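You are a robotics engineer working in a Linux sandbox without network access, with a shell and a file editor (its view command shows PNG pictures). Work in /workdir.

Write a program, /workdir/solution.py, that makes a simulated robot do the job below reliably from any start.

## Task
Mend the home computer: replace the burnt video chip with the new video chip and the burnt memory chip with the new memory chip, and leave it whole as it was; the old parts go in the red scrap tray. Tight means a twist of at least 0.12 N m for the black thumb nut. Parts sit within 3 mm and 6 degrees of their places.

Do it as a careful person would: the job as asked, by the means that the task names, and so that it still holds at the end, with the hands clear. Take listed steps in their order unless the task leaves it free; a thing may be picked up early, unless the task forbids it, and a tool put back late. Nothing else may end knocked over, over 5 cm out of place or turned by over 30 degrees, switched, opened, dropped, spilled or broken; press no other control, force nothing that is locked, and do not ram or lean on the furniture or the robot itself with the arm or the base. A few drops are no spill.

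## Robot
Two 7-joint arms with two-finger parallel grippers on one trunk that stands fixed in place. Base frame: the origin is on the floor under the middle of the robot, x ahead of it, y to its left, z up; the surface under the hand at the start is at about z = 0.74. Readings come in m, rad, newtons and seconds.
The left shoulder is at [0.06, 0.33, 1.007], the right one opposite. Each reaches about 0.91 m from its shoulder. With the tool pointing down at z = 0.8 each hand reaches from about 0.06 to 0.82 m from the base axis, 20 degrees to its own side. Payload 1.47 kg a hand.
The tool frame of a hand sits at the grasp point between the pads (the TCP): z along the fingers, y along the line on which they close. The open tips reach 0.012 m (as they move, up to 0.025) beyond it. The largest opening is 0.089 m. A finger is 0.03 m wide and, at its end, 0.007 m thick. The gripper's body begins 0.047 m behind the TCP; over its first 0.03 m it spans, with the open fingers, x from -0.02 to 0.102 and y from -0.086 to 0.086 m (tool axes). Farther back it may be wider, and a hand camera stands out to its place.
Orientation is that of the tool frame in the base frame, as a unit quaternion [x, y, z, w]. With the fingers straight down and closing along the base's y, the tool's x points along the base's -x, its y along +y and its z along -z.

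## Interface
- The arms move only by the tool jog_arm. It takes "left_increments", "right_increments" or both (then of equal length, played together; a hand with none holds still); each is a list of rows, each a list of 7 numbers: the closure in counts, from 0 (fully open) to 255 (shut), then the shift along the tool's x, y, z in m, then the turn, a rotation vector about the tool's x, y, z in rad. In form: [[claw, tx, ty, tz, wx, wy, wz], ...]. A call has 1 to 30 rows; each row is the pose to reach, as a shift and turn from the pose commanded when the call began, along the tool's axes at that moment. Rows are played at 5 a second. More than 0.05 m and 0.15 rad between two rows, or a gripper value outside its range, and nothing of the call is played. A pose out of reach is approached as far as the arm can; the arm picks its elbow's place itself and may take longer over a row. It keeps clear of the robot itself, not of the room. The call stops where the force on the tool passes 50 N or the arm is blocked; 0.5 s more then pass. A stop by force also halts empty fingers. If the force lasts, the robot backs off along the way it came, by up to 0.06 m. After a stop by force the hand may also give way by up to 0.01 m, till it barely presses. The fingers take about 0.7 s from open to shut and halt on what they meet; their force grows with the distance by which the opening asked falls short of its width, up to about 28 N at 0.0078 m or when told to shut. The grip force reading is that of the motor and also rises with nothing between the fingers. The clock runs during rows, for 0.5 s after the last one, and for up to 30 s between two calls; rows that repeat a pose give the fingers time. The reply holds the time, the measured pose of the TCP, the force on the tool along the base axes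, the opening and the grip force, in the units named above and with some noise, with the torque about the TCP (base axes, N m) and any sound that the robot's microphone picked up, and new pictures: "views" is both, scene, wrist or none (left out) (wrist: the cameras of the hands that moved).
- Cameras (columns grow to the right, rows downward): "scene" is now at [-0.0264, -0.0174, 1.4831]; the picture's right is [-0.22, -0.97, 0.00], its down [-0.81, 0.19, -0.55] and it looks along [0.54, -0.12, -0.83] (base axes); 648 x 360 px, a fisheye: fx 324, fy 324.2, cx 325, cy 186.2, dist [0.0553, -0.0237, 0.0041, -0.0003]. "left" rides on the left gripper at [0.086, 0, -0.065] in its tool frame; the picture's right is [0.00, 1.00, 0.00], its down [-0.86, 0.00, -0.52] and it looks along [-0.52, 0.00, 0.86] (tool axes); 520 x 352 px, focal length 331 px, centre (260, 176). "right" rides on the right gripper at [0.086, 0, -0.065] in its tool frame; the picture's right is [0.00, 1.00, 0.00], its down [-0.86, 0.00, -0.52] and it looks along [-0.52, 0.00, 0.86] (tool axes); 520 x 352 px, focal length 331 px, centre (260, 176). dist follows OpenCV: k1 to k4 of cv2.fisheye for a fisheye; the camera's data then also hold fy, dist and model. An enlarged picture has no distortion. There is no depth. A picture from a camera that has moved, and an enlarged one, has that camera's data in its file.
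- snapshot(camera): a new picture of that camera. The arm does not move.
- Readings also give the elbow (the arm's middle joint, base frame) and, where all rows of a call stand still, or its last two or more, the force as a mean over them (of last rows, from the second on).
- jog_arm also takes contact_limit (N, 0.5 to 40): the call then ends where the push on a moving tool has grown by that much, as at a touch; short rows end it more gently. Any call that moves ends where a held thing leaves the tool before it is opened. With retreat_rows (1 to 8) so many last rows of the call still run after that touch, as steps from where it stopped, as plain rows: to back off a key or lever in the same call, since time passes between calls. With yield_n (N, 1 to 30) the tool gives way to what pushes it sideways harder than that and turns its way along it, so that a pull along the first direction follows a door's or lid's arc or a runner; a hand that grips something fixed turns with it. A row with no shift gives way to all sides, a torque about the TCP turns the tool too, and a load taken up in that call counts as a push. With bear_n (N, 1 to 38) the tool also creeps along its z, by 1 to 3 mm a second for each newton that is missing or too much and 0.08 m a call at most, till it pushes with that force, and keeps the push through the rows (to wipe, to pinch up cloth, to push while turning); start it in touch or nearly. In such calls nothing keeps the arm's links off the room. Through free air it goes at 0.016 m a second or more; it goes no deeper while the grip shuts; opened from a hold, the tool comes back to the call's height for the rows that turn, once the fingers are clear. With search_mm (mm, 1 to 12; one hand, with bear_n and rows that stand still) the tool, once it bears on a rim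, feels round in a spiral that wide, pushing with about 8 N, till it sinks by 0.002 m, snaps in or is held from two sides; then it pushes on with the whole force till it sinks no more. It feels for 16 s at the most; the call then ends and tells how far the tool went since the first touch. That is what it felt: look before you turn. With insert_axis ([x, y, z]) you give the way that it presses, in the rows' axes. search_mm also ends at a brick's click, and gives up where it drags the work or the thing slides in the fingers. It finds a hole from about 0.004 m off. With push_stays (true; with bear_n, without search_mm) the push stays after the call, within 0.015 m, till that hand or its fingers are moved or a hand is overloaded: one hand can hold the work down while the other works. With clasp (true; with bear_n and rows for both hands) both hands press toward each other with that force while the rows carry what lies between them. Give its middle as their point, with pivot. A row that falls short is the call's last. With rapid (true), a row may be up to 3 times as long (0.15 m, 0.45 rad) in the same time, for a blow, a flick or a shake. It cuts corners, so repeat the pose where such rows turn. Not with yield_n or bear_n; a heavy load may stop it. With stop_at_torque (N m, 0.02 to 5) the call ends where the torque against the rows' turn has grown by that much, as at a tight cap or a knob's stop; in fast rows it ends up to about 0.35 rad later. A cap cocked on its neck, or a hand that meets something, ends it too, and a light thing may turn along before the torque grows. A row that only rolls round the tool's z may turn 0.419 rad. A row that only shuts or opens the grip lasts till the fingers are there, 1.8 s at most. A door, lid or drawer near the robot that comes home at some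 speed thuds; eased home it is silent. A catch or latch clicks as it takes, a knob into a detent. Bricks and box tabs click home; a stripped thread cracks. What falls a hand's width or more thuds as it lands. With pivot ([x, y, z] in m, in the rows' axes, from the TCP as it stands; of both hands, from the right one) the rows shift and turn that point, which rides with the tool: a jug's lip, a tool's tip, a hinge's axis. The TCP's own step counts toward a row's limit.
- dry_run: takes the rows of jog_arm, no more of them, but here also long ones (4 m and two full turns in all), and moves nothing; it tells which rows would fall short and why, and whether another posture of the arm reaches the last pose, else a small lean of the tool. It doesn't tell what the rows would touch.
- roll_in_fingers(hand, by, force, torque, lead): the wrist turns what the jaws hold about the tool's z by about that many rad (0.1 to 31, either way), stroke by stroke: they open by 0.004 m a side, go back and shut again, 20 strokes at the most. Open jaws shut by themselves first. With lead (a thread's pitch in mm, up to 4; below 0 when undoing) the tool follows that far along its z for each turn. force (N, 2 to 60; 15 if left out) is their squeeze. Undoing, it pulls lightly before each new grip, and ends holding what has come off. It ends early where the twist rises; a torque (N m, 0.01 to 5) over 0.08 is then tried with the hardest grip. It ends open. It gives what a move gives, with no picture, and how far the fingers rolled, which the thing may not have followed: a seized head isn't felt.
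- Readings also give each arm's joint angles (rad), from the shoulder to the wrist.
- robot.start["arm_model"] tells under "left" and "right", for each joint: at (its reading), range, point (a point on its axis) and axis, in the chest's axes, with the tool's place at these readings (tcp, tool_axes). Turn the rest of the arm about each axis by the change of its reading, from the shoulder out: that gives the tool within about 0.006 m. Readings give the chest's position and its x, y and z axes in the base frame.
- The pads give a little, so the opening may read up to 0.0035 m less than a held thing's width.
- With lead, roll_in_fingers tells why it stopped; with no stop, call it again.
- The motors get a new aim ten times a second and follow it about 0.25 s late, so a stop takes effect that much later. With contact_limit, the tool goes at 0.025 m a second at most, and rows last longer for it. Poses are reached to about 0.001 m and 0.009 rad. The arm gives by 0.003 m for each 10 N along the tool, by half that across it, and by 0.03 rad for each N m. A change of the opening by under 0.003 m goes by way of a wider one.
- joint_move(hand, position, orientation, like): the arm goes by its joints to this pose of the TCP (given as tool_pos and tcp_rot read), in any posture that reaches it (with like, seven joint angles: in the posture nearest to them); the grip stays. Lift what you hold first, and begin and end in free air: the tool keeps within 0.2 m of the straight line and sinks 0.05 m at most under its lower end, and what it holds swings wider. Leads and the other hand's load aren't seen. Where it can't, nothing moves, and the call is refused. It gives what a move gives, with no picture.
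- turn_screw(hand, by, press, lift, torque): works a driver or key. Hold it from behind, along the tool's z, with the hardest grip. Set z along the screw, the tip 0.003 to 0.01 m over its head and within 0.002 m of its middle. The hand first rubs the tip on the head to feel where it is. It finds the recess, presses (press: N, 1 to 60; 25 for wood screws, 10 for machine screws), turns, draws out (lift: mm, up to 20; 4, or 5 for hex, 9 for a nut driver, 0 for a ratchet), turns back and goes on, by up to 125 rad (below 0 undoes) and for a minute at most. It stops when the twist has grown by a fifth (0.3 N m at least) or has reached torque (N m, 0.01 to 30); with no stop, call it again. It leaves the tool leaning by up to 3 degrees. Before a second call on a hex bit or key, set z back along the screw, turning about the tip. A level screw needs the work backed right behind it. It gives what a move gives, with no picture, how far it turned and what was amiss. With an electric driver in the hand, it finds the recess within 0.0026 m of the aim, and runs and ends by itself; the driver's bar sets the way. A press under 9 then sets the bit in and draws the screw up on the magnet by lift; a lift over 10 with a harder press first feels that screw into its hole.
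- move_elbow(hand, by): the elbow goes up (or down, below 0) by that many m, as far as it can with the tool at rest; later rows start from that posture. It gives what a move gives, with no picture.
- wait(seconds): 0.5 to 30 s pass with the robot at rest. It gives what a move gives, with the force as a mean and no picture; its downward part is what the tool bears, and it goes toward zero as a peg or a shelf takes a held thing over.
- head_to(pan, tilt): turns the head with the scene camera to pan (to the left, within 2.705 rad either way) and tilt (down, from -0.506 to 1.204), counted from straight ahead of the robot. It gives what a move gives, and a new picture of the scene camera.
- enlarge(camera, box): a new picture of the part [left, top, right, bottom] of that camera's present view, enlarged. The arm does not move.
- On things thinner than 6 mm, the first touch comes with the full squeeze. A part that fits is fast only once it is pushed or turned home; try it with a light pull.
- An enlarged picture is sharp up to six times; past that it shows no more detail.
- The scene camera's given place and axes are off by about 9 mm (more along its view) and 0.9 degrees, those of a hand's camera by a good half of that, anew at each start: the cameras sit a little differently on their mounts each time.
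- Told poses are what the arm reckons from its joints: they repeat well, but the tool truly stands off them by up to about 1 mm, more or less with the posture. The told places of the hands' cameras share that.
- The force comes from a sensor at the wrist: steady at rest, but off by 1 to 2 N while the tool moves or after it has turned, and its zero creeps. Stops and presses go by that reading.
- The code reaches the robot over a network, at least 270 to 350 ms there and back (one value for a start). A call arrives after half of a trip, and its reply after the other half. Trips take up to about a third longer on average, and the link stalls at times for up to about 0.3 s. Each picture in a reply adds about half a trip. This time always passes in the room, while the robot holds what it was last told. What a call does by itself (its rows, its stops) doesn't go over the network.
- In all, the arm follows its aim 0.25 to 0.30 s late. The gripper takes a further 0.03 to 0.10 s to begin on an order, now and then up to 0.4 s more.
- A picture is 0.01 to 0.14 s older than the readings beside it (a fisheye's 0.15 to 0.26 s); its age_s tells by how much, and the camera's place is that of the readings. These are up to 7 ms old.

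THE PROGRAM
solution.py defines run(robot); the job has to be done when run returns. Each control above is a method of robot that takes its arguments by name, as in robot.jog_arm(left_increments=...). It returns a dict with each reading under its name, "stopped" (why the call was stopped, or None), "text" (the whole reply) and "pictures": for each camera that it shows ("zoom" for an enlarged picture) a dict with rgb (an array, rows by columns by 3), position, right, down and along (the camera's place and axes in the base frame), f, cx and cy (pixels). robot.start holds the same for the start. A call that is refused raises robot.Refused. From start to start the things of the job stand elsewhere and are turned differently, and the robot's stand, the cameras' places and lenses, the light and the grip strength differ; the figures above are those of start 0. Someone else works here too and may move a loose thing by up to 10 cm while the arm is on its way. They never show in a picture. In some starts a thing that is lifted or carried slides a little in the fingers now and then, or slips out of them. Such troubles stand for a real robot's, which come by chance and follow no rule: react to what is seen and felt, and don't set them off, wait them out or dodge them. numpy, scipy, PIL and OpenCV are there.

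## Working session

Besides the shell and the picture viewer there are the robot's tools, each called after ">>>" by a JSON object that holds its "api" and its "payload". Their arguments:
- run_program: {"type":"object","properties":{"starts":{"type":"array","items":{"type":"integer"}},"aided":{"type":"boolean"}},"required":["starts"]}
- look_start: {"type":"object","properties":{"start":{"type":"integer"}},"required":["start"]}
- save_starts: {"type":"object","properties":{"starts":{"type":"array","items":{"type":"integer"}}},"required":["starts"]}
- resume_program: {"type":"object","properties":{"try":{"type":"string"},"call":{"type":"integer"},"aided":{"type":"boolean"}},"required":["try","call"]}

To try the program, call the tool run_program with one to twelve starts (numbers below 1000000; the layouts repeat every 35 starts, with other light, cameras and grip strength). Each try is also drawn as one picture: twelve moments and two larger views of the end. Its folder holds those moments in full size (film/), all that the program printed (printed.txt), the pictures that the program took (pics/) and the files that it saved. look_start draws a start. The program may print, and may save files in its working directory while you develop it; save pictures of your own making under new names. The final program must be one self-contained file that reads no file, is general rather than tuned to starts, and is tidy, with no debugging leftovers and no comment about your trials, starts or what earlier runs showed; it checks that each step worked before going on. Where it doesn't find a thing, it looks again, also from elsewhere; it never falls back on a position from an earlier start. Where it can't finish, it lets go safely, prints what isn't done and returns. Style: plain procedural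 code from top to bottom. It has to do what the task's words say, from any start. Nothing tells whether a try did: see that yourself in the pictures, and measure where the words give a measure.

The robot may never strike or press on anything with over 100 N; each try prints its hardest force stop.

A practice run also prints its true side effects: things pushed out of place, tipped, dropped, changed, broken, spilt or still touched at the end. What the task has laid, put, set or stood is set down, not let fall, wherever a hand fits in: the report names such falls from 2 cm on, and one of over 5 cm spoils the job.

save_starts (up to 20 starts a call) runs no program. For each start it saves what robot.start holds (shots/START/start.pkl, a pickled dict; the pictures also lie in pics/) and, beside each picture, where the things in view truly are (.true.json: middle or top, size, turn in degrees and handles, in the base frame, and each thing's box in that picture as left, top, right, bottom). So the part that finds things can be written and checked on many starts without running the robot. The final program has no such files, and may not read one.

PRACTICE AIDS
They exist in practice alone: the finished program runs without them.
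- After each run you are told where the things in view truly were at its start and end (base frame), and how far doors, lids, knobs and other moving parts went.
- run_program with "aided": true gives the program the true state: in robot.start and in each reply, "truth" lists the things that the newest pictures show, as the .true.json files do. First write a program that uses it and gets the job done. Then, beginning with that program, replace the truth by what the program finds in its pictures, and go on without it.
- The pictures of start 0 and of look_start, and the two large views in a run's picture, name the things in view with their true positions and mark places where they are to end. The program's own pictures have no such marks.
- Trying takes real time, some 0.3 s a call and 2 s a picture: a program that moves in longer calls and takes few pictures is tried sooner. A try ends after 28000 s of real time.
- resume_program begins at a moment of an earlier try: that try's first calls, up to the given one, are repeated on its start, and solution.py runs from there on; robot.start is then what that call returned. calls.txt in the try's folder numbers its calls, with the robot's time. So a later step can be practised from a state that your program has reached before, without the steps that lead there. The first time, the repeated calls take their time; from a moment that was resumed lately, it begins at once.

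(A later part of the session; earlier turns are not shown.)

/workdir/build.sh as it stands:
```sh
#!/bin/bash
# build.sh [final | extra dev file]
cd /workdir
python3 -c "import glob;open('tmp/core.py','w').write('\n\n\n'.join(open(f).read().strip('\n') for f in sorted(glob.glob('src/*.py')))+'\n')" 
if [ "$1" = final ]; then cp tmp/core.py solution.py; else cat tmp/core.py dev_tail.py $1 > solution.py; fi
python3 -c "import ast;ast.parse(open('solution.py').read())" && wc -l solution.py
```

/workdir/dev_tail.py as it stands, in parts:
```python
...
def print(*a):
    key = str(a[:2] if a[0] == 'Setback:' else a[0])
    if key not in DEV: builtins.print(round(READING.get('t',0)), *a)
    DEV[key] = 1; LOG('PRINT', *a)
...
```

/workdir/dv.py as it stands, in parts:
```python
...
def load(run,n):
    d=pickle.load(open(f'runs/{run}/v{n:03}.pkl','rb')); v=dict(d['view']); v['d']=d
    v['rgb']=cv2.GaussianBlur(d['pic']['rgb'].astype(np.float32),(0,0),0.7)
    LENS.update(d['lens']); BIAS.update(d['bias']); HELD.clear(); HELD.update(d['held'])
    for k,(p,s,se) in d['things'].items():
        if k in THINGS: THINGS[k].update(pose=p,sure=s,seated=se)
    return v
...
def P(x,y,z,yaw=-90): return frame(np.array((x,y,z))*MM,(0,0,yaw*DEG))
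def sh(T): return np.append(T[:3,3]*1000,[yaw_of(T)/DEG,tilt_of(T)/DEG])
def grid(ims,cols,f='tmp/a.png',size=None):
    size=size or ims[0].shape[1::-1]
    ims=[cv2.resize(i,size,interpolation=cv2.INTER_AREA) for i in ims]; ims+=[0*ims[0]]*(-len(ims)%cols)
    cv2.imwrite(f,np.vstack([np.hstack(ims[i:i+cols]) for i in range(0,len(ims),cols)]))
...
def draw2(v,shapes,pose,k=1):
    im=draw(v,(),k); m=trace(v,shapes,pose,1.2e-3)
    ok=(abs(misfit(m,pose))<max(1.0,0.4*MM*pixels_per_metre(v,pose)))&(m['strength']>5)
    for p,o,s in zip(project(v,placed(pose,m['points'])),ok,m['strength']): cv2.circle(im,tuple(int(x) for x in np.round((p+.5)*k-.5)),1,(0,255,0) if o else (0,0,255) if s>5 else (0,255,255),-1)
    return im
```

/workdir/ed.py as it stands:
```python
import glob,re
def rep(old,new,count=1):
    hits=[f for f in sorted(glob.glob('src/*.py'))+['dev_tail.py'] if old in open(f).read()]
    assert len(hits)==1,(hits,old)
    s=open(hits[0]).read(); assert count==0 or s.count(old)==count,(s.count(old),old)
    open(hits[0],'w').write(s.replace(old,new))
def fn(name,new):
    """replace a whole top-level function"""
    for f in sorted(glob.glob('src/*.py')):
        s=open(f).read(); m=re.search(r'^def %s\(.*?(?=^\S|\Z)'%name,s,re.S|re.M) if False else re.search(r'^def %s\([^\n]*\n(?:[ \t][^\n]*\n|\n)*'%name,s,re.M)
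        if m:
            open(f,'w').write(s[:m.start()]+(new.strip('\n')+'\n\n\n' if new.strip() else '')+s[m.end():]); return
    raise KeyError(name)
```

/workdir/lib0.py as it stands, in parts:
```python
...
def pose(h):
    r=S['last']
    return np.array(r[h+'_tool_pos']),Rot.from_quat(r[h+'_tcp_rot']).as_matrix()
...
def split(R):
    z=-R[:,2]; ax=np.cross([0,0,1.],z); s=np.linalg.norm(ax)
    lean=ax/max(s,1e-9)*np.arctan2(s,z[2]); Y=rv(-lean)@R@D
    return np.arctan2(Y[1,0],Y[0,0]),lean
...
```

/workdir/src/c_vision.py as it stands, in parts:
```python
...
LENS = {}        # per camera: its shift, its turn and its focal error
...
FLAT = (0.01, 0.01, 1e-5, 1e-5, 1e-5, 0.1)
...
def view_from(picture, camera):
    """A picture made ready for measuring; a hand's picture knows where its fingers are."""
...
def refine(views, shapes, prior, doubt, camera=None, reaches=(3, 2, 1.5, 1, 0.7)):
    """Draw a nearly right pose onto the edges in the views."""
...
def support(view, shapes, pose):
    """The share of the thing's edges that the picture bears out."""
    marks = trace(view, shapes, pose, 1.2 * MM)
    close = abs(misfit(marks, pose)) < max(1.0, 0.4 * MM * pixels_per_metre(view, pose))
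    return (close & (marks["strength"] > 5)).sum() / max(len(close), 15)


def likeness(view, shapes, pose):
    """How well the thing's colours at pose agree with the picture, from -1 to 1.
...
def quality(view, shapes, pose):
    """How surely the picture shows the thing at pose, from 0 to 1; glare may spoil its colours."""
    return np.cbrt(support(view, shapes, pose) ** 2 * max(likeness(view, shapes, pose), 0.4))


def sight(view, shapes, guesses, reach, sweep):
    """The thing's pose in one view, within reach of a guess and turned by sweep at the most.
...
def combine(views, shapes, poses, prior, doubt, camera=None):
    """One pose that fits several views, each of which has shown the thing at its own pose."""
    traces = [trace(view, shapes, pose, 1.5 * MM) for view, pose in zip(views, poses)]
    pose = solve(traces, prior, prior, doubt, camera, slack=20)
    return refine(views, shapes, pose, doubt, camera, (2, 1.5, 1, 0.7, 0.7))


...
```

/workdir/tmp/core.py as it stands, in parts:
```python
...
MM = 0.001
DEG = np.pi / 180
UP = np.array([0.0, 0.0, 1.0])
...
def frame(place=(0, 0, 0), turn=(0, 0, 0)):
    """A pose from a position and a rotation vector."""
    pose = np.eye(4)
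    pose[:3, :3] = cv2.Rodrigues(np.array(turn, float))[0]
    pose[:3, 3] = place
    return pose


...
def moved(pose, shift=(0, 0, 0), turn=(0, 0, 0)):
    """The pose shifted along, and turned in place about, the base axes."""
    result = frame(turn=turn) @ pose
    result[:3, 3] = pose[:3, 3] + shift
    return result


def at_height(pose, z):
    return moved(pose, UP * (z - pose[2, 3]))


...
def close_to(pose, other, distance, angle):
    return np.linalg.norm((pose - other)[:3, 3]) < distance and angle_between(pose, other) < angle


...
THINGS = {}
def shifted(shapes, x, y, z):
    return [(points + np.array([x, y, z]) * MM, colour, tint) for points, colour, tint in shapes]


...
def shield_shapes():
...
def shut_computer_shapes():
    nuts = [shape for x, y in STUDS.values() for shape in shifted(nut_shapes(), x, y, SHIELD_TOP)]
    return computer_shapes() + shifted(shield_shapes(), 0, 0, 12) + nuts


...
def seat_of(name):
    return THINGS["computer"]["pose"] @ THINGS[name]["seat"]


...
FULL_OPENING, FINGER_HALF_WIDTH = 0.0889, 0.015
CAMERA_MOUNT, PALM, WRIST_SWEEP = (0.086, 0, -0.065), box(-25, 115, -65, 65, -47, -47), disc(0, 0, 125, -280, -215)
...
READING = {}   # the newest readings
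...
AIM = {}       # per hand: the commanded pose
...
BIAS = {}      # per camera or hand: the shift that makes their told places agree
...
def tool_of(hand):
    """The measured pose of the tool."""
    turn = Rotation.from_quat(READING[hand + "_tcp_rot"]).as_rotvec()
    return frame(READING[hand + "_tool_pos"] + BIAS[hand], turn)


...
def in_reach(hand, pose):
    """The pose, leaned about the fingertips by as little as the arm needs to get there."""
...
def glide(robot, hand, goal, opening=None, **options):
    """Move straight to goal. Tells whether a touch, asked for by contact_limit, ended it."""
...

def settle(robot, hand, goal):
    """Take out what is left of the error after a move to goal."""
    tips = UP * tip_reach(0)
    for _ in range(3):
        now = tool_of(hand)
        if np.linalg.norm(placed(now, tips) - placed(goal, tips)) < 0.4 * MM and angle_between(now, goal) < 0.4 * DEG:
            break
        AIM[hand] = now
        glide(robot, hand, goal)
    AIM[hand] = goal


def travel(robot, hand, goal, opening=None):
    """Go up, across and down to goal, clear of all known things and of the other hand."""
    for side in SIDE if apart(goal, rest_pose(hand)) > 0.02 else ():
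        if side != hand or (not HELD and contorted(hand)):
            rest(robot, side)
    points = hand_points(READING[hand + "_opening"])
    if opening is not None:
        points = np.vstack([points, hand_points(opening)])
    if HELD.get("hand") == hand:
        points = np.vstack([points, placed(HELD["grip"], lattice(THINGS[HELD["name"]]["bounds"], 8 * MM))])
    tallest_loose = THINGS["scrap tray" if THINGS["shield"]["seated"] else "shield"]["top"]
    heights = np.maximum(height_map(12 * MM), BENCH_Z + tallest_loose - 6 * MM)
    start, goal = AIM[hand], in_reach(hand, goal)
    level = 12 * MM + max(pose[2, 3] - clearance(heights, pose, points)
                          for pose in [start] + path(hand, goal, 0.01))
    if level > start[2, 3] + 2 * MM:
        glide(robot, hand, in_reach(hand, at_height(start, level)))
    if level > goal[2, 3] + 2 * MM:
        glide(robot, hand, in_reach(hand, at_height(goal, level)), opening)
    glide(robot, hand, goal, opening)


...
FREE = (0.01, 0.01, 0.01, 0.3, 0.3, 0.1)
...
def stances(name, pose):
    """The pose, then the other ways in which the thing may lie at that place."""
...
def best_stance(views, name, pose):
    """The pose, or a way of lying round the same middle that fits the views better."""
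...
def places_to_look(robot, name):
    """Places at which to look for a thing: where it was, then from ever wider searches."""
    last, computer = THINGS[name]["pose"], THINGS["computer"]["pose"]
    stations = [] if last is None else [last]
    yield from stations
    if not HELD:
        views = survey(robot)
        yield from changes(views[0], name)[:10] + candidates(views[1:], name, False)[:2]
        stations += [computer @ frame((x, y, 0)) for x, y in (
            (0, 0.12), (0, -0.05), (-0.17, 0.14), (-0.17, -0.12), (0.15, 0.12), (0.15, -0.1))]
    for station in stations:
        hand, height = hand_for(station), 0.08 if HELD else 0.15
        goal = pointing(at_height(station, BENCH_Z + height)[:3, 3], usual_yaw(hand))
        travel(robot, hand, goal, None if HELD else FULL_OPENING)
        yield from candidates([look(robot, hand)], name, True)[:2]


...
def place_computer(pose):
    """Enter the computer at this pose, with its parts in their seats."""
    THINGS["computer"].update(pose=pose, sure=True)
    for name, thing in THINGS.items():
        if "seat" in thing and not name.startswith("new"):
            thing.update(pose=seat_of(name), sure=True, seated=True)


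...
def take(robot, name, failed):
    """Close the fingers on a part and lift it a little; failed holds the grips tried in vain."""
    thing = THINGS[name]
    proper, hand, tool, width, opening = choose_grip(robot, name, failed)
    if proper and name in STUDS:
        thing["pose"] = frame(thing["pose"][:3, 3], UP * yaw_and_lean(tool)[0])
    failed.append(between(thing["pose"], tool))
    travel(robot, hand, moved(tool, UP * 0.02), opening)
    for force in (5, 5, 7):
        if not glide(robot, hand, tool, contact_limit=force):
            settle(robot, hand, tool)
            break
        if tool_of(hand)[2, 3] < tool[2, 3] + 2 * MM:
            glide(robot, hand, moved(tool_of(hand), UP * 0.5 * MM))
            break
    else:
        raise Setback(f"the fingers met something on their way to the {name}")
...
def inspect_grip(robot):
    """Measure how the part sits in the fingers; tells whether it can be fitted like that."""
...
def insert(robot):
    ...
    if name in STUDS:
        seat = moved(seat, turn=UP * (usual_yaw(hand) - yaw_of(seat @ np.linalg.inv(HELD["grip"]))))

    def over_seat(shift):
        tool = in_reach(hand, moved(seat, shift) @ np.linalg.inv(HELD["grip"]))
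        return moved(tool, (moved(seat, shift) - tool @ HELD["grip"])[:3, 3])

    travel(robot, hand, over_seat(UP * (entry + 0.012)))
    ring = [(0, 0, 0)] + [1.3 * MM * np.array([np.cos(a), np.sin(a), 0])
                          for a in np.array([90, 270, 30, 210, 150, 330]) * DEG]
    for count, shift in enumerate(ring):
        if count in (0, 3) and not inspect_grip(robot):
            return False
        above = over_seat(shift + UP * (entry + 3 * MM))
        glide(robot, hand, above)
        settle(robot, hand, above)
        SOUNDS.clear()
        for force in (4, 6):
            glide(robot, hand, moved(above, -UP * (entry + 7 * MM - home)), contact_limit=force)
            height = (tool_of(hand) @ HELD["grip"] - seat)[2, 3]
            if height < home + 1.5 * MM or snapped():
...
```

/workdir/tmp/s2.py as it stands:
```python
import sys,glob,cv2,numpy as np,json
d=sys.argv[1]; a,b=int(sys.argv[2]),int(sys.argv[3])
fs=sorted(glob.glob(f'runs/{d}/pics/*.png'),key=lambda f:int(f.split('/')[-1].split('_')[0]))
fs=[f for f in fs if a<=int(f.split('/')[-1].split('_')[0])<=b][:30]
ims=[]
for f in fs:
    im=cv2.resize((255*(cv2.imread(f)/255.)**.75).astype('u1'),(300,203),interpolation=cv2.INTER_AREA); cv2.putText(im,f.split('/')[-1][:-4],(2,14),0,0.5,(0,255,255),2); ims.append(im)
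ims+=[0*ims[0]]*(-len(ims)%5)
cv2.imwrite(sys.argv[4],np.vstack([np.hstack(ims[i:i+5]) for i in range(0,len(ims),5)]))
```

```bash
cd /workdir && sed -n 265,315p src/c_vision.py; cat >> dv.py <<'E'
import json
def loadpic(run,n,hand,opening=FULL_OPENING):
    f=glob.glob(f'runs/{run}/pics/{n:03}_*.png')[0]; j=json.load(open(f[:-3]+'json')); j['rgb']=cv2.imread(f)[:,:,::-1].copy()
    C=np.eye(4); C[:3]=np.column_stack([j[k] for k in ('right','down','along','position')])
    a=np.arctan2(.5155,.857); M=np.eye(4); M[:3]=np.column_stack([(0,1,0),(-np.cos(a),0,-np.sin(a)),(-np.sin(a),0,np.cos(a)),CAMERA_MOUNT])
    T=C@np.linalg.inv(M); BIAS.setdefault(hand,np.zeros(3)); LENS.setdefault(hand,np.zeros(7))
    READING.update({hand+'_tool_pos':T[:3,3],hand+'_tcp_rot':Rotation.from_matrix(T[:3,:3]).as_quat(),hand+'_opening':opening})
    v=view_from(j,hand); v['d']={'pic':j}; return v
def calib(run,hand,x,y):
    ns=[int(f.split('/')[-1][:3]) for f in sorted(glob.glob(f'runs/{run}/pics/0[0-6]*_{hand}.png'))][1:]
    vs=[loadpic(run,n,hand) for n in ns]; c=P(x,y,740); S=shut_computer_shapes()
    place_computer(combine(vs,S,[sight(v,S,[c],0.05,15*DEG) for v in vs],c,FLAT,hand))
E
cat > tmp/q.py <<'E'
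exec(open('dv.py').read())
run='039_start258'; calib(run,'left',615,18); print(sh(THINGS['computer']['pose']),LENS['left']*1000)
name='clock board'; S=THINGS[name]['shapes']; ims=[]
for n in (541,544):
    v=loadpic(run,n,'left'); g=seat_of(name)
    for p in (sight(v,S,stances(name,g),0.03,np.pi), refine([v],S,g,FLAT)):
        print(n,sh(p),support(v,S,p),likeness(v,S,p),quality(v,S,p))
    ims.append(draw2(v,S,p,2))
grid(ims,2)
E
python3 tmp/q.py
```

```text
    middle = middle_of(shapes, pose)
    cell = max(span_of(shapes) / 150, 0.7 * MM)
    drawn, weights = template(view, shapes, pose, middle, cell)
    half = np.array(drawn.shape[:2]) // 2
    window = tuple(slice(half.max() - side, half.max() + side + 1) for side in half)
    shown, valid = (layer[window] for layer in from_above(view, frame(middle), half.max() * cell, cell))
    weights = weights * valid[..., None]
    for image in (drawn, shown):
        level = cv2.blur(weights[..., 0] * image[..., 0], (31, 31))
        image[..., 0] -= level / (cv2.blur(weights[..., 0], (31, 31)) + 1e-6)
    power = (weights * drawn ** 2).sum() * (weights * shown ** 2).sum()
    return (weights * drawn * shown).sum() / np.sqrt(power + 1e-6)


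def quality(view, shapes, pose):
    """How surely the picture shows the thing at pose, from 0 to 1; glare may spoil its colours."""
    return np.cbrt(support(view, shapes, pose) ** 2 * max(likeness(view, shapes, pose), 0.4))


def sight(view, shapes, guesses, reach, sweep):
    """The thing's pose in one view, within reach of a guess and turned by sweep at the most.

    The guesses are tried for as long as nothing fits well. Slots and fins repeat and
    two ends may look alike, so those near misses of the best fit are tried too.
    """
    def judged(pose):
        pose = refine([view], shapes, pose, FREE)
        return quality(view, shapes, pose), pose

    score, best = judged(guesses[0])
    for guess in guesses:
        for _, pose in spot(view, shapes, guess, reach, sweep, 2) if score < BEYOND_DOUBT else ():
            score, best = max((score, best), judged(pose), key=first)
    misses = [frame(np.array(shift) * MM) for shift in ((-7, 0, 0), (7, 0, 0), (0, -5, 0), (0, 5, 0))]
    misses.append(frame(turn=UP * np.pi))
    while True:
        rival, pose = max((judged(best @ miss) for miss in misses[:4 + (sweep > 30 * DEG)]), key=first)
        if rival < score + 0.02:
            return best
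        score, best = rival, pose


def combine(views, shapes, poses, prior, doubt, camera=None):
    """One pose that fits several views, each of which has shown the thing at its own pose."""
    traces = [trace(view, shapes, pose, 1.5 * MM) for view, pose in zip(views, poses)]
    pose = solve(traces, prior, prior, doubt, camera, slack=20)
    return refine(views, shapes, pose, doubt, camera, (2, 1.5, 1, 0.7, 0.7))


# ---------------------------------------------------------------- seeing a chip that hides its label
# An overturned chip is known by the even beat of its two rows of pins and by the black
[611.4   13.99 740.   -89.5    0.  ] [  3.86  -0.05  11.93   7.75   1.05 -21.93  -6.33]
541 [576.29  19.45 762.49 -89.3    1.33] 0.8779840848806366 0.72469676 0.8235877304600098
541 [576.16  20.33 761.   -89.24   0.  ] 0.7709923664122137 0.7321129 0.7578083776237547
544 [580.6   19.33 761.97 -89.24   0.83] 0.7908653846153846 0.77782977 0.7864960838418195
544 [580.42  19.66 761.   -89.12   0.  ] 0.559322033898305 0.7859276 0.6264726723108036
```

View /workdir/tmp/a.png

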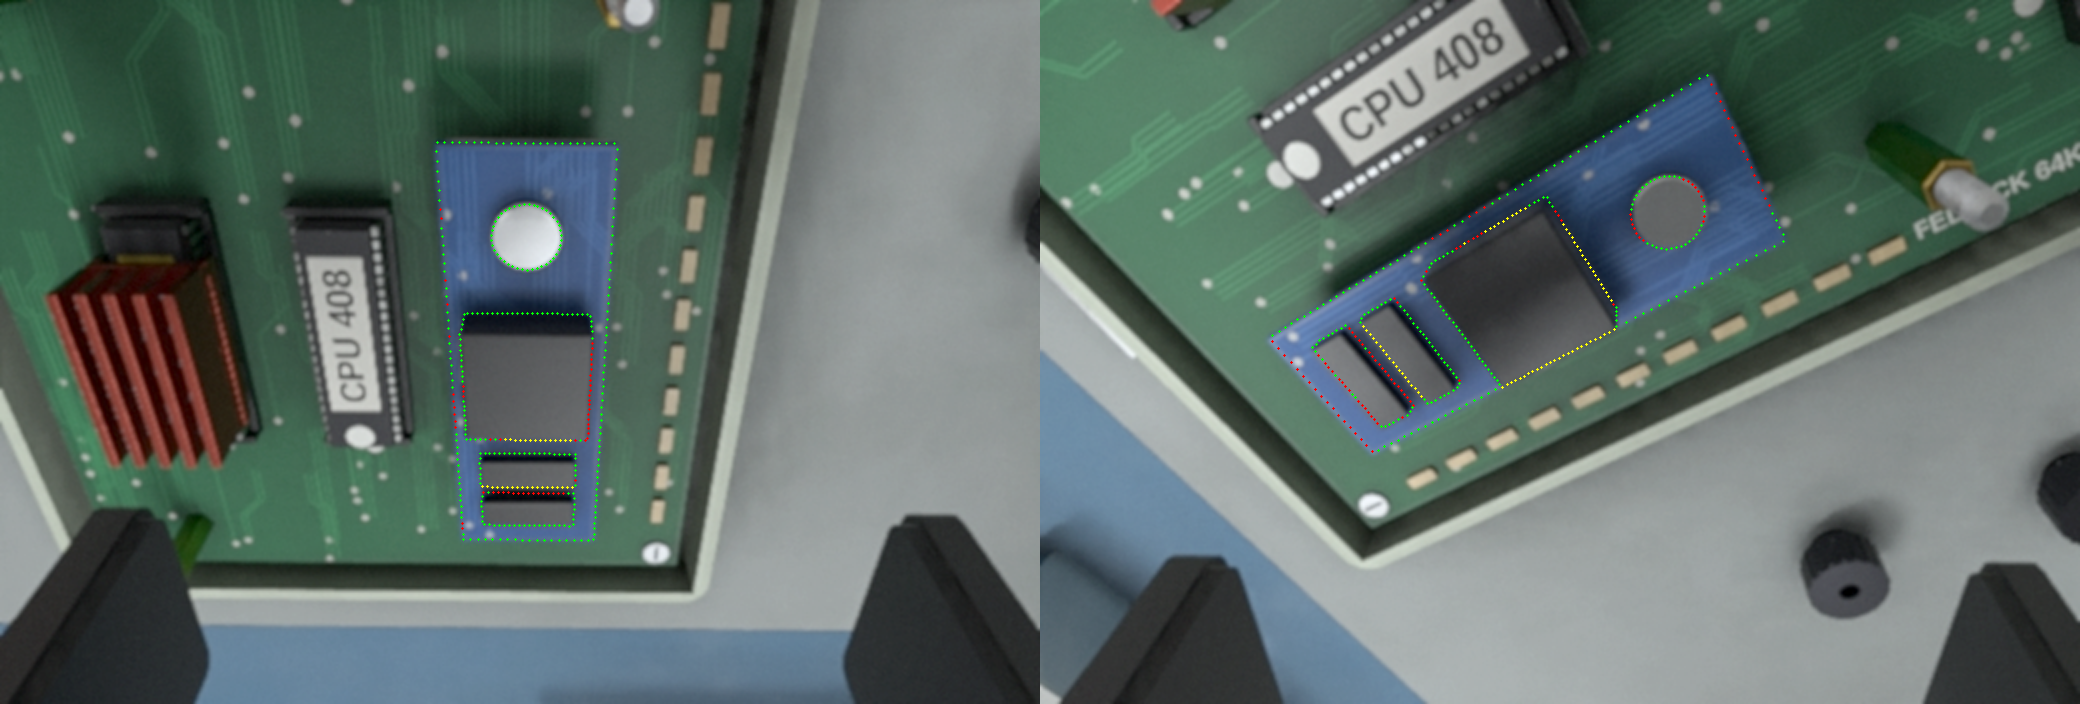

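```bash
cd /workdir && ls runs/039_start258/pics/0[0-6]*png; cat > tmp/q.py <<'E'
exec(open('dv.py').read())
run='039_start258'; ims=[]
for hand in ('left','right'):
    ns=[int(f.split('/')[-1][:3]) for f in sorted(glob.glob(f'runs/{run}/pics/0[0-6]*_{hand}.png'))][1:]
    vs=[loadpic(run,n,hand) for n in ns]; c=P(615,18,740); S=shut_computer_shapes()
    ps=[sight(v,S,[sight(v, shifted(shield_shapes(), 0, 0, 12), [c], 0.05, 15 * DEG),c],0.05,15*DEG) for v in vs]
    for v,p in zip(vs,ps): print(sh(v['tool']),sh(p),support(v,S,p))
    a=combine(vs,S,ps,c,FLAT,hand); print(sh(a),LENS[hand]*1000,[round(support(v,S,a),2) for v in vs])
    ims+=[draw2(v,S,a) for v in vs]
grid(ims,5,size=(390,264))
E
python3 tmp/q.py
```

```text
runs/039_start258/pics/000_left.png
runs/039_start258/pics/000_right.png
runs/039_start258/pics/000_scene.png
runs/039_start258/pics/005_scene.png
runs/039_start258/pics/007_zoom.png
runs/039_start258/pics/008_zoom.png
runs/039_start258/pics/009_zoom.png
runs/039_start258/pics/013_left.png
runs/039_start258/pics/020_left.png
runs/039_start258/pics/024_left.png
runs/039_start258/pics/028_left.png
runs/039_start258/pics/032_left.png
runs/039_start258/pics/038_right.png
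runs/039_start258/pics/045_right.png
runs/039_start258/pics/049_right.png
runs/039_start258/pics/053_right.png
runs/039_start258/pics/057_right.png
[623.5   -3.88 868.97 -90.15 179.89] [615.79  10.01 750.74 -90.64   0.58] 0.948073701842546
[ 580.47  -25.03  839.25 -119.76  179.72] [612.01   9.82 751.01 -90.66   0.52] 0.9407894736842105
[645.21  44.58 839.11 -90.22 179.61] [615.09   9.84 750.46 -90.66   0.41] 0.9906272530641672
[595.51  40.2  859.16 -14.94 179.82] [621.97  16.53 750.34 -90.69   0.54] 0.9561011904761905
[595.29   0.04 849.63  59.91 179.85] [617.42  24.82 750.54 -90.66   0.22] 0.9382183908045977
[614.38  17.47 740.   -90.09   0.  ] [ 0.11  2.45 13.07  7.03  6.71 -8.13  1.78] [np.float64(0.94), np.float64(0.93), np.float64(0.99), np.float64(0.94), np.float64(0.93)]
[613.55  18.52 869.66  90.15 179.72] [614.24  24.82 741.82 -89.65   0.55] 0.9373983739837398
[578.07  59.59 838.77 119.91 179.84] [612.23  24.76 741.72 -89.58   0.51] 0.9571428571428572
[643.09 -10.45 838.94  90.05 179.77] [614.43  24.81 741.73 -89.66   0.56] 0.9692757863935626
[593.31  -5.67 858.94  15.3  179.96] [617.55  20.05 741.49 -89.64   0.68] 0.9684447783621337
[592.88  34.25 849.21 -59.78 179.88] [614.02  15.1  741.46 -89.61   0.42] 0.9566869300911854
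[613.06  19.88 740.   -89.74   0.  ] [-2.36  4.11  3.83  4.49  4.61  5.11  0.96] [np.float64(0.94), np.float64(0.96), np.float64(0.97), np.float64(0.95), np.float64(0.95)]
```

```bash
cd /workdir && sed -i 's/\[sight(v,S,\[c\],0.05,15\*DEG) for v in vs\]/[sight(v,S,[sight(v,shifted(shield_shapes(),0,0,12),[c],0.05,15*DEG),c],0.05,15*DEG) for v in vs]/' dv.py && cat > tmp/q.py <<'E'
exec(open('dv.py').read())
run='039_start258'; calib(run,'left',615,18); print(sh(THINGS['computer']['pose']),LENS['left']*1000)
name='clock board'; S=THINGS[name]['shapes']; ims=[]; vs=[]; ps=[]
for n in (541,544):
    v=loadpic(run,n,'left'); g=seat_of(name)
    for p in (sight(v,S,stances(name,g),0.03,np.pi), refine([v],S,g,FLAT)):
        print(n,sh(p),support(v,S,p),likeness(v,S,p),quality(v,S,p))
    vs.append(v); ps.append(sight(v,S,stances(name,g),0.03,np.pi))
c=combine(vs,S,ps,ps[-1],FREE); print(sh(c),[quality(v,S,c) for v in vs])
s,p=best_stance(vs,name,c); print(s,sh(p)); print(sh(seat_of(name)))
E
python3 tmp/q.py; python3 tmp/s2.py 039_start258 510 545 tmp/a.png; python3 tmp/s2.py 039_start258 636 700 tmp/b.png; python3 -c "
import cv2,numpy as np; cv2.imwrite('tmp/a.png',np.vstack([cv2.imread('tmp/a.png'),cv2.imread('tmp/b.png')]))"
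```

```text
[614.38  17.47 740.   -90.09   0.  ] [ 0.11  2.45 13.07  7.03  6.71 -8.13  1.78]
541 [579.27  22.74 761.97 -89.8    0.95] 0.8806366047745358 0.7230243 0.8246103635396551
541 [579.25  23.37 761.   -89.79   0.  ] 0.8217054263565892 0.721379 0.7868016551779878
544 [579.24  23.25 761.3  -89.7    0.85] 0.7903614457831325 0.77649516 0.785712053120184
544 [579.26  23.36 761.   -89.7    0.  ] 0.782608695652174 0.77958494 0.7815994776334321
[579.24  23.25 761.23 -89.71   0.45] [np.float64(0.7780716803132186), np.float64(0.7810030403858946)]
0.7803340362642703 [579.24  23.25 761.23 -89.71   0.45]
[579.39  23.52 761.   -90.09   0.  ]
```

View /workdir/tmp/a.png

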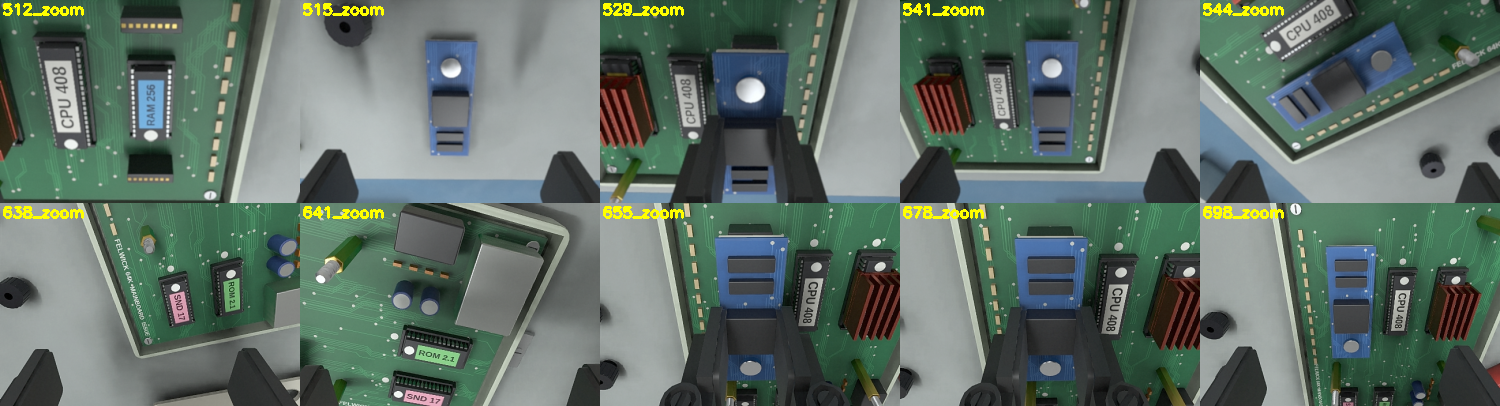

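```bash
cd /workdir && cat > tmp/q.py <<'E'
exec(open('dv.py').read())
run='039_start258'
for n,h in ((512,'left'),(529,'left'),(541,'left'),(544,'left'),(655,'right'),(678,'right'),(698,'right')):
    print(n,sh(loadpic(run,n,h)['tool'])-[-35,6,0,0,0])
ims=[]
hand='left'
ns=[int(f.split('/')[-1][:3]) for f in sorted(glob.glob(f'runs/{run}/pics/0[0-6]*_{hand}.png'))][1:]
vs=[loadpic(run,n,hand) for n in ns]; S=shut_computer_shapes()
for c in (P(623.5,-3.9,740),P(615.8,10,740,-90.64)):
    LENS[hand]=np.zeros(7)
    ps=[sight(v,S,[sight(v, shifted(shield_shapes(), 0, 0, 12), [c], 0.05, 15 * DEG),c],0.05,15*DEG) for v in vs]
    for v,p in zip(vs,ps): print(sh(v['tool']),sh(p),[round(f(v,S,refine([v],S,p@frame((k*MM,0,0)),FREE)),2) for f in (support,quality) for k in (0,-7,7)])
    a=combine(vs,S,ps,c,FLAT,hand); print(sh(a),LENS[hand]*1000,[round(support(v,S,a),2) for v in vs])
E
python3 tmp/q.py | sed 's/np.float64//g'
```

```text
512 [614.06  17.8  816.62 -89.98 179.64]
529 [615.27  16.23 809.46 -89.2  179.49]
541 [613.29  16.91 830.07 -90.23 179.64]
544 [583.36  16.62 831.21 -30.29 179.77]
655 [613.34  17.43 810.72  90.43 179.7 ]
678 [613.49  15.59 801.99  90.39 179.79]
698 [613.38  19.79 831.26  90.   179.81]
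[623.5   -3.88 868.97 -90.15 179.89] [615.79  10.01 750.74 -90.64   0.58] [(0.95), (0.73), (0.73), (0.83), (0.64), (0.66)]
[ 580.47  -25.03  839.25 -119.76  179.72] [612.01   9.82 751.01 -90.66   0.52] [(0.94), (0.76), (0.73), (0.85), (0.72), (0.67)]
[645.21  44.58 839.11 -90.22 179.61] [614.4  -46.18 749.97 -90.65   0.36] [(0.83), (0.86), (0.79), (0.65), (0.66), (0.63)]
[595.51  40.2  859.16 -14.94 179.82] [621.97  16.53 750.34 -90.69   0.54] [(0.96), (0.75), (0.79), (0.87), (0.61), (0.71)]
[595.29   0.04 849.63  59.91 179.85] [617.42  24.82 750.55 -90.66   0.22] [(0.94), (0.8), (0.8), (0.85), (0.68), (0.76)]
[614.38  17.47 740.   -90.09   0.  ] [ 0.11  2.45 13.07  7.02  6.71 -8.12  1.79] [(0.94), (0.93), (0.99), (0.94), (0.93)]
[623.5   -3.88 868.97 -90.15 179.89] [615.79  10.01 750.74 -90.64   0.58] [(0.95), (0.73), (0.73), (0.83), (0.64), (0.66)]
[ 580.47  -25.03  839.25 -119.76  179.72] [612.01   9.82 751.01 -90.66   0.52] [(0.94), (0.76), (0.73), (0.85), (0.71), (0.67)]
[645.21  44.58 839.11 -90.22 179.61] [615.09   9.84 750.46 -90.66   0.41] [(0.99), (0.89), (0.94), (0.89), (0.81), (0.82)]
[595.51  40.2  859.16 -14.94 179.82] [621.97  16.53 750.34 -90.69   0.54] [(0.96), (0.75), (0.79), (0.87), (0.61), (0.71)]
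[595.29   0.04 849.63  59.91 179.85] [617.42  24.82 750.55 -90.66   0.22] [(0.94), (0.8), (0.8), (0.85), (0.68), (0.76)]
[614.38  17.47 740.   -90.09   0.  ] [ 0.11  2.45 13.07  7.03  6.71 -8.13  1.78] [(0.94), (0.93), (0.99), (0.94), (0.93)]
```

```bash
cd /workdir && grep -h " insert " runs/03[0-7]*/log.txt | head -3 | cut -c1-200; cat > tmp/q.py <<'E'
import glob,re,collections
C=collections.Counter()
for d in sorted(glob.glob('runs/03[0-7]*/log.txt')):
    M=[l for l in open(d.replace('log.txt','moves.txt'))]
    t0=0;name=None
    for l in open(d):
        w=l.split()
        if '>>> fit' in l: name=l.split('>>> fit ')[1].split(' call')[0]
        if len(w)>2 and w[1]=='take': t0=float(w[0])
        if len(w)>2 and w[1]=='insert':
            n=sum(1 for m in M if t0<float(m.split()[1])<=float(w[0]) and "limit': 4}" in m)
            C[name.split()[-1],n,w[3]]+=1
            if n>3: print(d,name,w[0],n,w[3])
print(sorted(C.items()))
E
python3 tmp/q.py
```

```text
 557.2  insert  -> True  
 601.8  insert  -> True  
 796.6  insert  -> True  
runs/030_start142/log.txt clock board 905.0 4 True
runs/030_start145/log.txt clock board 871.1 5 True
runs/030_start145/log.txt near nut 1213.5 5 True
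runs/030_start148/log.txt clock board 810.5 5 True
runs/031_start156/log.txt clock board 838.6 5 True
runs/031_start159/log.txt clock board 857.3 6 True
runs/031_start165/log.txt clock board 816.1 4 True
runs/032_start102/log.txt shield 1383.7 7 False
runs/032_start102/log.txt shield 1480.4 7 False
runs/032_start102/log.txt shield 1578.7 7 False
runs/032_start102/log.txt shield 1698.1 7 False
runs/032_start102/log.txt shield 1791.7 7 False
runs/032_start102/log.txt shield 1887.1 7 False
runs/032_start102/log.txt shield 1979.2 7 False
runs/032_start71/log.txt shield 1603.5 7 False
runs/032_start71/log.txt shield 1701.2 7 False
runs/032_start71/log.txt shield 1791.4 7 False
runs/032_start71/log.txt shield 1881.3 7 False
runs/032_start71/log.txt shield 1968.6 7 False
runs/032_start71/log.txt shield 2062.6 7 False
runs/032_start86/log.txt clock board 2176.5 7 False
runs/034_start71/log.txt clock board 937.1 6 True
runs/035_start179/log.txt clock board 1367.0 7 False
runs/035_start179/log.txt clock board 1442.4 5 True
runs/035_start180/log.txt new memory chip 959.6 6 True
runs/035_start180/log.txt shield 1226.4 7 False
runs/035_start180/log.txt shield 1316.7 7 False
runs/035_start180/log.txt shield 1405.0 7 False
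runs/035_start180/log.txt shield 1498.1 7 False
runs/035_start180/log.txt shield 1592.2 7 False
runs/035_start180/log.txt shield 1683.0 7 False
runs/037_start186/log.txt clock board 1418.0 5 True
[(('board', 1, 'True'), 46), (('board', 2, 'True'), 2), (('board', 3, 'False'), 1), (('board', 3, 'True'), 1), (('board', 4, 'True'), 2), (('board', 5, 'True'), 5), (('board', 6, 'True'), 2), (('board', 7, 'False'), 2), (('chip', 1, 'True'), 123), (('chip', 2, 'True'), 1), (('chip', 3, 'True'), 1), (('chip', 6, 'True'), 1), (('nut', 1, 'True'), 155), (('nut', 2, 'True'), 2), (('nut', 3, 'True'), 7), (('nut', 5, 'True'), 1), (('shield', 1, 'True'), 55), (('shield', 7, 'False'), 19), (('sink', 0, 'False'), 1), (('sink', 1, 'True'), 64)]
```

```bash
cd /workdir && cat > tmp/q.py <<'E'
import glob,re,numpy as np
E=[]
for d in sorted(glob.glob('runs/03[01457]*/moves.txt')):
    L=[l for l in open(d)]
    pos=lambda l:np.array(re.search(r'\((\S+) (\S+) (\S+) y(\S+?)(?: t(\S+))?\)',l).groups('0'),float)
    for a,b in zip(L,L[1:]):
        A,B=a.split(),b.split()
        if A[2]==B[2] and int(A[3])>=4 and int(A[3])<20 and int(B[3])<=2 and '{' not in a+b:
            e=pos(b)-pos(a)
            if e[2]<-2 and np.hypot(*e[:2])<10 and abs(e[4])<1:
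                E.append(np.hypot(*e[:2]))
                if E[-1]>3.5: print(d,a[:130],b[:130],sep='\n')
E=np.array(E); print(len(E),np.percentile(E,[50,75,90,95,99,100]))
E
python3 tmp/q.py | tail -20
```

```text
3406 [0.60827625 0.9        1.20415946 1.4        1.85929759 3.47131099]
```

```bash
cd /workdir && cp -r src keep/src_038 && cat > tmp/e.py <<'E'
from ed import *
rep('''def settle(robot, hand, goal):
''','''def steer(robot, hand, goal, opening):
    """Glide through free air, and make up for the drift between the commanded and the measured pose."""
    glide(robot, hand, goal, opening)
    if not close_to(tool_of(hand), goal, 2.5 * MM, np.pi):
        AIM[hand] = moved(AIM[hand], (tool_of(hand) - AIM[hand])[:3, 3])
        glide(robot, hand, goal)


def settle(robot, hand, goal):
''')
rep('''        glide(robot, hand, in_reach(hand, at_height(goal, level)), opening)
    glide(robot, hand, goal, opening)
''','''        steer(robot, hand, in_reach(hand, at_height(goal, level)), opening)
    steer(robot, hand, goal, opening)
''')
rep('''    travel(robot, hand, moved(tool, UP * 0.02), opening)
''','''    above = in_reach(hand, moved(tool, UP * 0.02))
    travel(robot, hand, above, opening)
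    settle(robot, hand, above)
''')
rep('''    ring = [(0, 0, 0)] + [1.3 * MM * np.array([np.cos(a), np.sin(a), 0])
                          for a in np.array([90, 270, 30, 210, 150, 330]) * DEG]
    for count, shift in enumerate(ring):
        if count in (0, 3) and not inspect_grip(robot):
''','''    rings = [(0, 0, 0)] + [radius * MM * np.array([np.cos(a), np.sin(a), 0]) for radius, turn in ((1.3, 0), (2.3, 30))
                           for a in (np.array([90, 270, 30, 210, 150, 330]) + turn) * DEG]
    for count, shift in enumerate(rings):
        if count in (0, 3, 7) and not inspect_grip(robot):
''')
rep('''    yield from stations
''','''    yield from stations * (3 if THINGS[name].get("seated") else 1)
''')
E
PYTHONPATH=. python3 tmp/e.py; ./build.sh final; python3 lint.py; ./build.sh
```

```text
1956 solution.py
match_pins unused {'score'}
[]
blank runs 0 'the computer is shut again.")\n'
2041 solution.py
```

>>> {"api": "run_program", "payload": {"starts": [264,258,255,219], "aided": true}}

```text
start 264: the program ran to its end; ended at 1559 s after 790 calls; force stops 0; side effects: none; picture: runs/041_start264/film.png
truly, at the start (base frame, m): tin shield middle [0.615, -0.082, 0.777], turned -90.0 degrees; new video chip middle [0.859, -0.006, 0.745], turned 95.0 degrees; new memory chip middle [0.69, 0.045, 0.745], turned 1.0 degrees; sound chip middle [0.577, -0.196, 0.758], turned -90.0 degrees; system chip middle [0.613, -0.196, 0.758], turned -90.0 degrees; black thumb nut middle [0.663, -0.02, 0.791], turned -90.0 degrees; black thumb nut middle [0.663, -0.144, 0.791], turned -90.0 degrees; black thumb nut middle [0.567, -0.144, 0.791], turned -90.0 degrees; scrap top [0.79, -0.185, 0.744], turned -90.0 degrees; control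 panel middle [0.64, -0.385, 0.753], turned 0.0 degrees
truly, at the end (base frame, m): tin shield middle [0.616, -0.081, 0.777], turned -90.0 degrees; sound chip middle [0.577, -0.196, 0.758], turned -90.0 degrees; system chip middle [0.613, -0.196, 0.758], turned -90.0 degrees; black thumb nut middle [0.663, -0.144, 0.791], turned 158.0 degrees; black thumb nut middle [0.567, -0.144, 0.791], turned 15.0 degrees; burnt video chip middle [0.79, -0.21, 0.749], turned -134.0 degrees; scrap top [0.79, -0.185, 0.744], turned -90.0 degrees; arcade stick case middle [0.615, -0.63, 0.771], turned -90.0 degrees; yellow cloth middle [0.613, 0.455, 0.76], its own corners [[0.509, 0.498, 0.75], [0.551, 0.416, 0.741], [0.666, 0.366, 0.741], [0.635, 0.523, 0.742]], 23% lying open; folded black t-shirt middle [0.442, 0.74, 0.775], turned -89.0 degrees; stall tray middle [0.505, 0.745, 0.754], turned -90.0 degrees; folded black t-shirt middle [0.452, 0.745, 0.754], turned -91.0 degrees; control panel middle [0.64, -0.385, 0.753], turned 0.0 degrees; sticker box middle [0.765, 0.66, 0.755], turned -95.0 degrees; panel rest middle [0.64, -0.385, 0.746], turned 0.0 degrees; encoder board middle [0.775, -0.605, 0.745], turned -90.0 degrees
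774 Setback: the burnt memory chip slipped out of the fingers
951 Setback: the new memory chip slipped out of the fingers
1559 Both chips are replaced and the computer is shut again.

start 258: the program ran to its end; ended at 1384 s after 726 calls; force stops 0; side effects: none; picture: runs/041_start258/film.png
truly, at the start (base frame, m): tin shield middle [0.615, 0.018, 0.777], turned -90.0 degrees; new video chip middle [0.709, 0.185, 0.745], turned -149.0 degrees; new memory chip middle [0.83, 0.082, 0.751], turned 12.0 degrees; sound chip middle [0.577, -0.096, 0.758], turned -90.0 degrees; system chip middle [0.613, -0.096, 0.758], turned -90.0 degrees; black thumb nut middle [0.663, 0.08, 0.791], turned -90.0 degrees; black thumb nut middle [0.663, -0.044, 0.791], turned -90.0 degrees; black thumb nut middle [0.567, -0.044, 0.791], turned -90.0 degrees; scrap top [0.784, -0.069, 0.744], turned 38.0 degrees; control panel middle [0.64, -0.285, 0.753], turned 0.0 degrees; panel rest middle [0.64, -0.285, 0.746], turned 0.0 degrees
truly, at the end (base frame, m): tin shield middle [0.616, 0.018, 0.777], turned -90.0 degrees; sound chip middle [0.577, -0.096, 0.758], turned -90.0 degrees; system chip middle [0.613, -0.096, 0.758], turned -90.0 degrees; black thumb nut middle [0.663, -0.044, 0.791], turned -69.0 degrees; black thumb nut middle [0.567, -0.044, 0.791], turned -157.0 degrees; burnt video chip middle [0.77, -0.082, 0.749], turned -153.0 degrees; scrap top [0.784, -0.069, 0.744], turned 38.0 degrees; yellow cloth middle [0.613, 0.555, 0.76], its own corners [[0.509, 0.598, 0.75], [0.551, 0.516, 0.741], [0.666, 0.466, 0.741], [0.635, 0.623, 0.742]], 23% lying open; arcade stick case middle [0.615, -0.53, 0.771], turned -90.0 degrees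; thumb nut middle [0.775, -0.585, 0.748], turned 90.0 degrees; thumb nut middle [0.775, -0.64, 0.748], turned 90.0 degrees; encoder board middle [0.775, -0.505, 0.745], turned -90.0 degrees; folded black t-shirt middle [0.442, 0.84, 0.775], turned -89.0 degrees; sticker box middle [0.765, 0.76, 0.755], turned -95.0 degrees; lever unit middle [0.775, -0.405, 0.781], turned -90.0 degrees; stall tray middle [0.505, 0.845, 0.754], turned -90.0 degrees
1384 Both chips are replaced and the computer is shut again.

start 255: the program ran to its end; ended at 1310 s after 699 calls; force stops 0; side effects: none; picture: runs/041_start255/film.png
truly, at the start (base frame, m): tin shield middle [0.615, 0.018, 0.777], turned -90.0 degrees; new video chip middle [0.817, 0.023, 0.749], turned -177.0 degrees; new memory chip middle [0.771, 0.138, 0.745], turned -14.0 degrees; sound chip middle [0.577, -0.096, 0.758], turned -90.0 degrees; system chip middle [0.613, -0.096, 0.758], turned -90.0 degrees; black thumb nut middle [0.663, 0.08, 0.791], turned -90.0 degrees; black thumb nut middle [0.567, -0.044, 0.791], turned -90.0 degrees; scrap top [0.815, -0.053, 0.744], turned -179.0 degrees; control panel middle [0.64, -0.285, 0.753], turned 0.0 degrees; panel rest middle [0.64, -0.285, 0.746], turned 0.0 degrees; chip pad middle [0.771, 0.057, 0.744], turned -93.0 degrees; arcade stick case middle [0.615, -0.53, 0.771], turned -90.0 degrees
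truly, at the end (base frame, m): tin shield middle [0.616, 0.018, 0.777], turned -90.0 degrees; sound chip middle [0.577, -0.096, 0.758], turned -90.0 degrees; system chip middle [0.613, -0.096, 0.758], turned -90.0 degrees; black thumb nut middle [0.663, -0.044, 0.791], turned -92.0 degrees; black thumb nut middle [0.567, -0.044, 0.791], turned -174.0 degrees; scrap top [0.815, -0.053, 0.744], turned -179.0 degrees; yellow cloth middle [0.613, 0.555, 0.76], its own corners [[0.509, 0.598, 0.75], [0.551, 0.516, 0.741], [0.666, 0.466, 0.741], [0.635, 0.623, 0.742]], 23% lying open; arcade stick case middle [0.615, -0.53, 0.771], turned -90.0 degrees; thumb nut middle [0.775, -0.585, 0.748], turned 90.0 degrees; thumb nut middle [0.775, -0.64, 0.748], turned 90.0 degrees; encoder board middle [0.775, -0.505, 0.745], turned -90.0 degrees; folded black t-shirt middle [0.442, 0.84, 0.775], turned -89.0 degrees; sticker box middle [0.765, 0.76, 0.755], turned -95.0 degrees; stall tray middle [0.505, 0.845, 0.754], turned -90.0 degrees; lever unit middle [0.775, -0.405, 0.781], turned -90.0 degrees; ball top middle [0.835, -0.63, 0.756], turned 90.0 degrees
812 Setback: the new memory chip slipped out of the fingers
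1310 Both chips are replaced and the computer is shut again.

start 219: the program ran to its end; ended at 1642 s after 856 calls; force stops 0; side effects: none; picture: runs/041_start219/film.png
truly, at the start (base frame, m): tin shield middle [0.615, -0.032, 0.777], turned -90.0 degrees; new video chip middle [0.82, -0.017, 0.748], turned -89.0 degrees; new memory chip middle [0.719, 0.172, 0.745], turned -60.0 degrees; sound chip middle [0.577, -0.146, 0.758], turned -90.0 degrees; system chip middle [0.613, -0.146, 0.758], turned -90.0 degrees; black thumb nut middle [0.663, 0.03, 0.791], turned -90.0 degrees; black thumb nut middle [0.663, -0.094, 0.791], turned -90.0 degrees; black thumb nut middle [0.567, -0.094, 0.791], turned -90.0 degrees; scrap top [0.79, -0.135, 0.744], turned -90.0 degrees
truly, at the end (base frame, m): tin shield middle [0.615, -0.032, 0.777], turned -90.0 degrees; sound chip middle [0.577, -0.146, 0.758], turned -90.0 degrees; system chip middle [0.613, -0.146, 0.758], turned -90.0 degrees; black thumb nut middle [0.663, -0.094, 0.791], turned 178.0 degrees; black thumb nut middle [0.567, -0.094, 0.791], turned 138.0 degrees; burnt video chip middle [0.791, -0.154, 0.749], turned -150.0 degrees; scrap top [0.79, -0.135, 0.744], turned -90.0 degrees; arcade stick case middle [0.615, -0.58, 0.771], turned -90.0 degrees; yellow cloth middle [0.613, 0.505, 0.76], its own corners [[0.509, 0.548, 0.75], [0.552, 0.466, 0.741], [0.666, 0.416, 0.741], [0.635, 0.572, 0.742]], 23% lying open; folded black t-shirt middle [0.442, 0.79, 0.775], turned -89.0 degrees; encoder board middle [0.775, -0.555, 0.745], turned -90.0 degrees; thumb nut middle [0.775, -0.635, 0.748], turned 90.0 degrees; stall tray middle [0.505, 0.795, 0.754], turned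 -90.0 degrees; folded black t-shirt middle [0.452, 0.794, 0.754], turned -91.0 degrees; sticker box middle [0.765, 0.71, 0.755], turned -95.0 degrees; thumb nut middle [0.775, -0.69, 0.748], turned 90.0 degrees
870 Setback: the clock board slipped out of the fingers
1155 Setback: the clock board needs a better grip
1641 Both chips are replaced and the computer is shut again.
```

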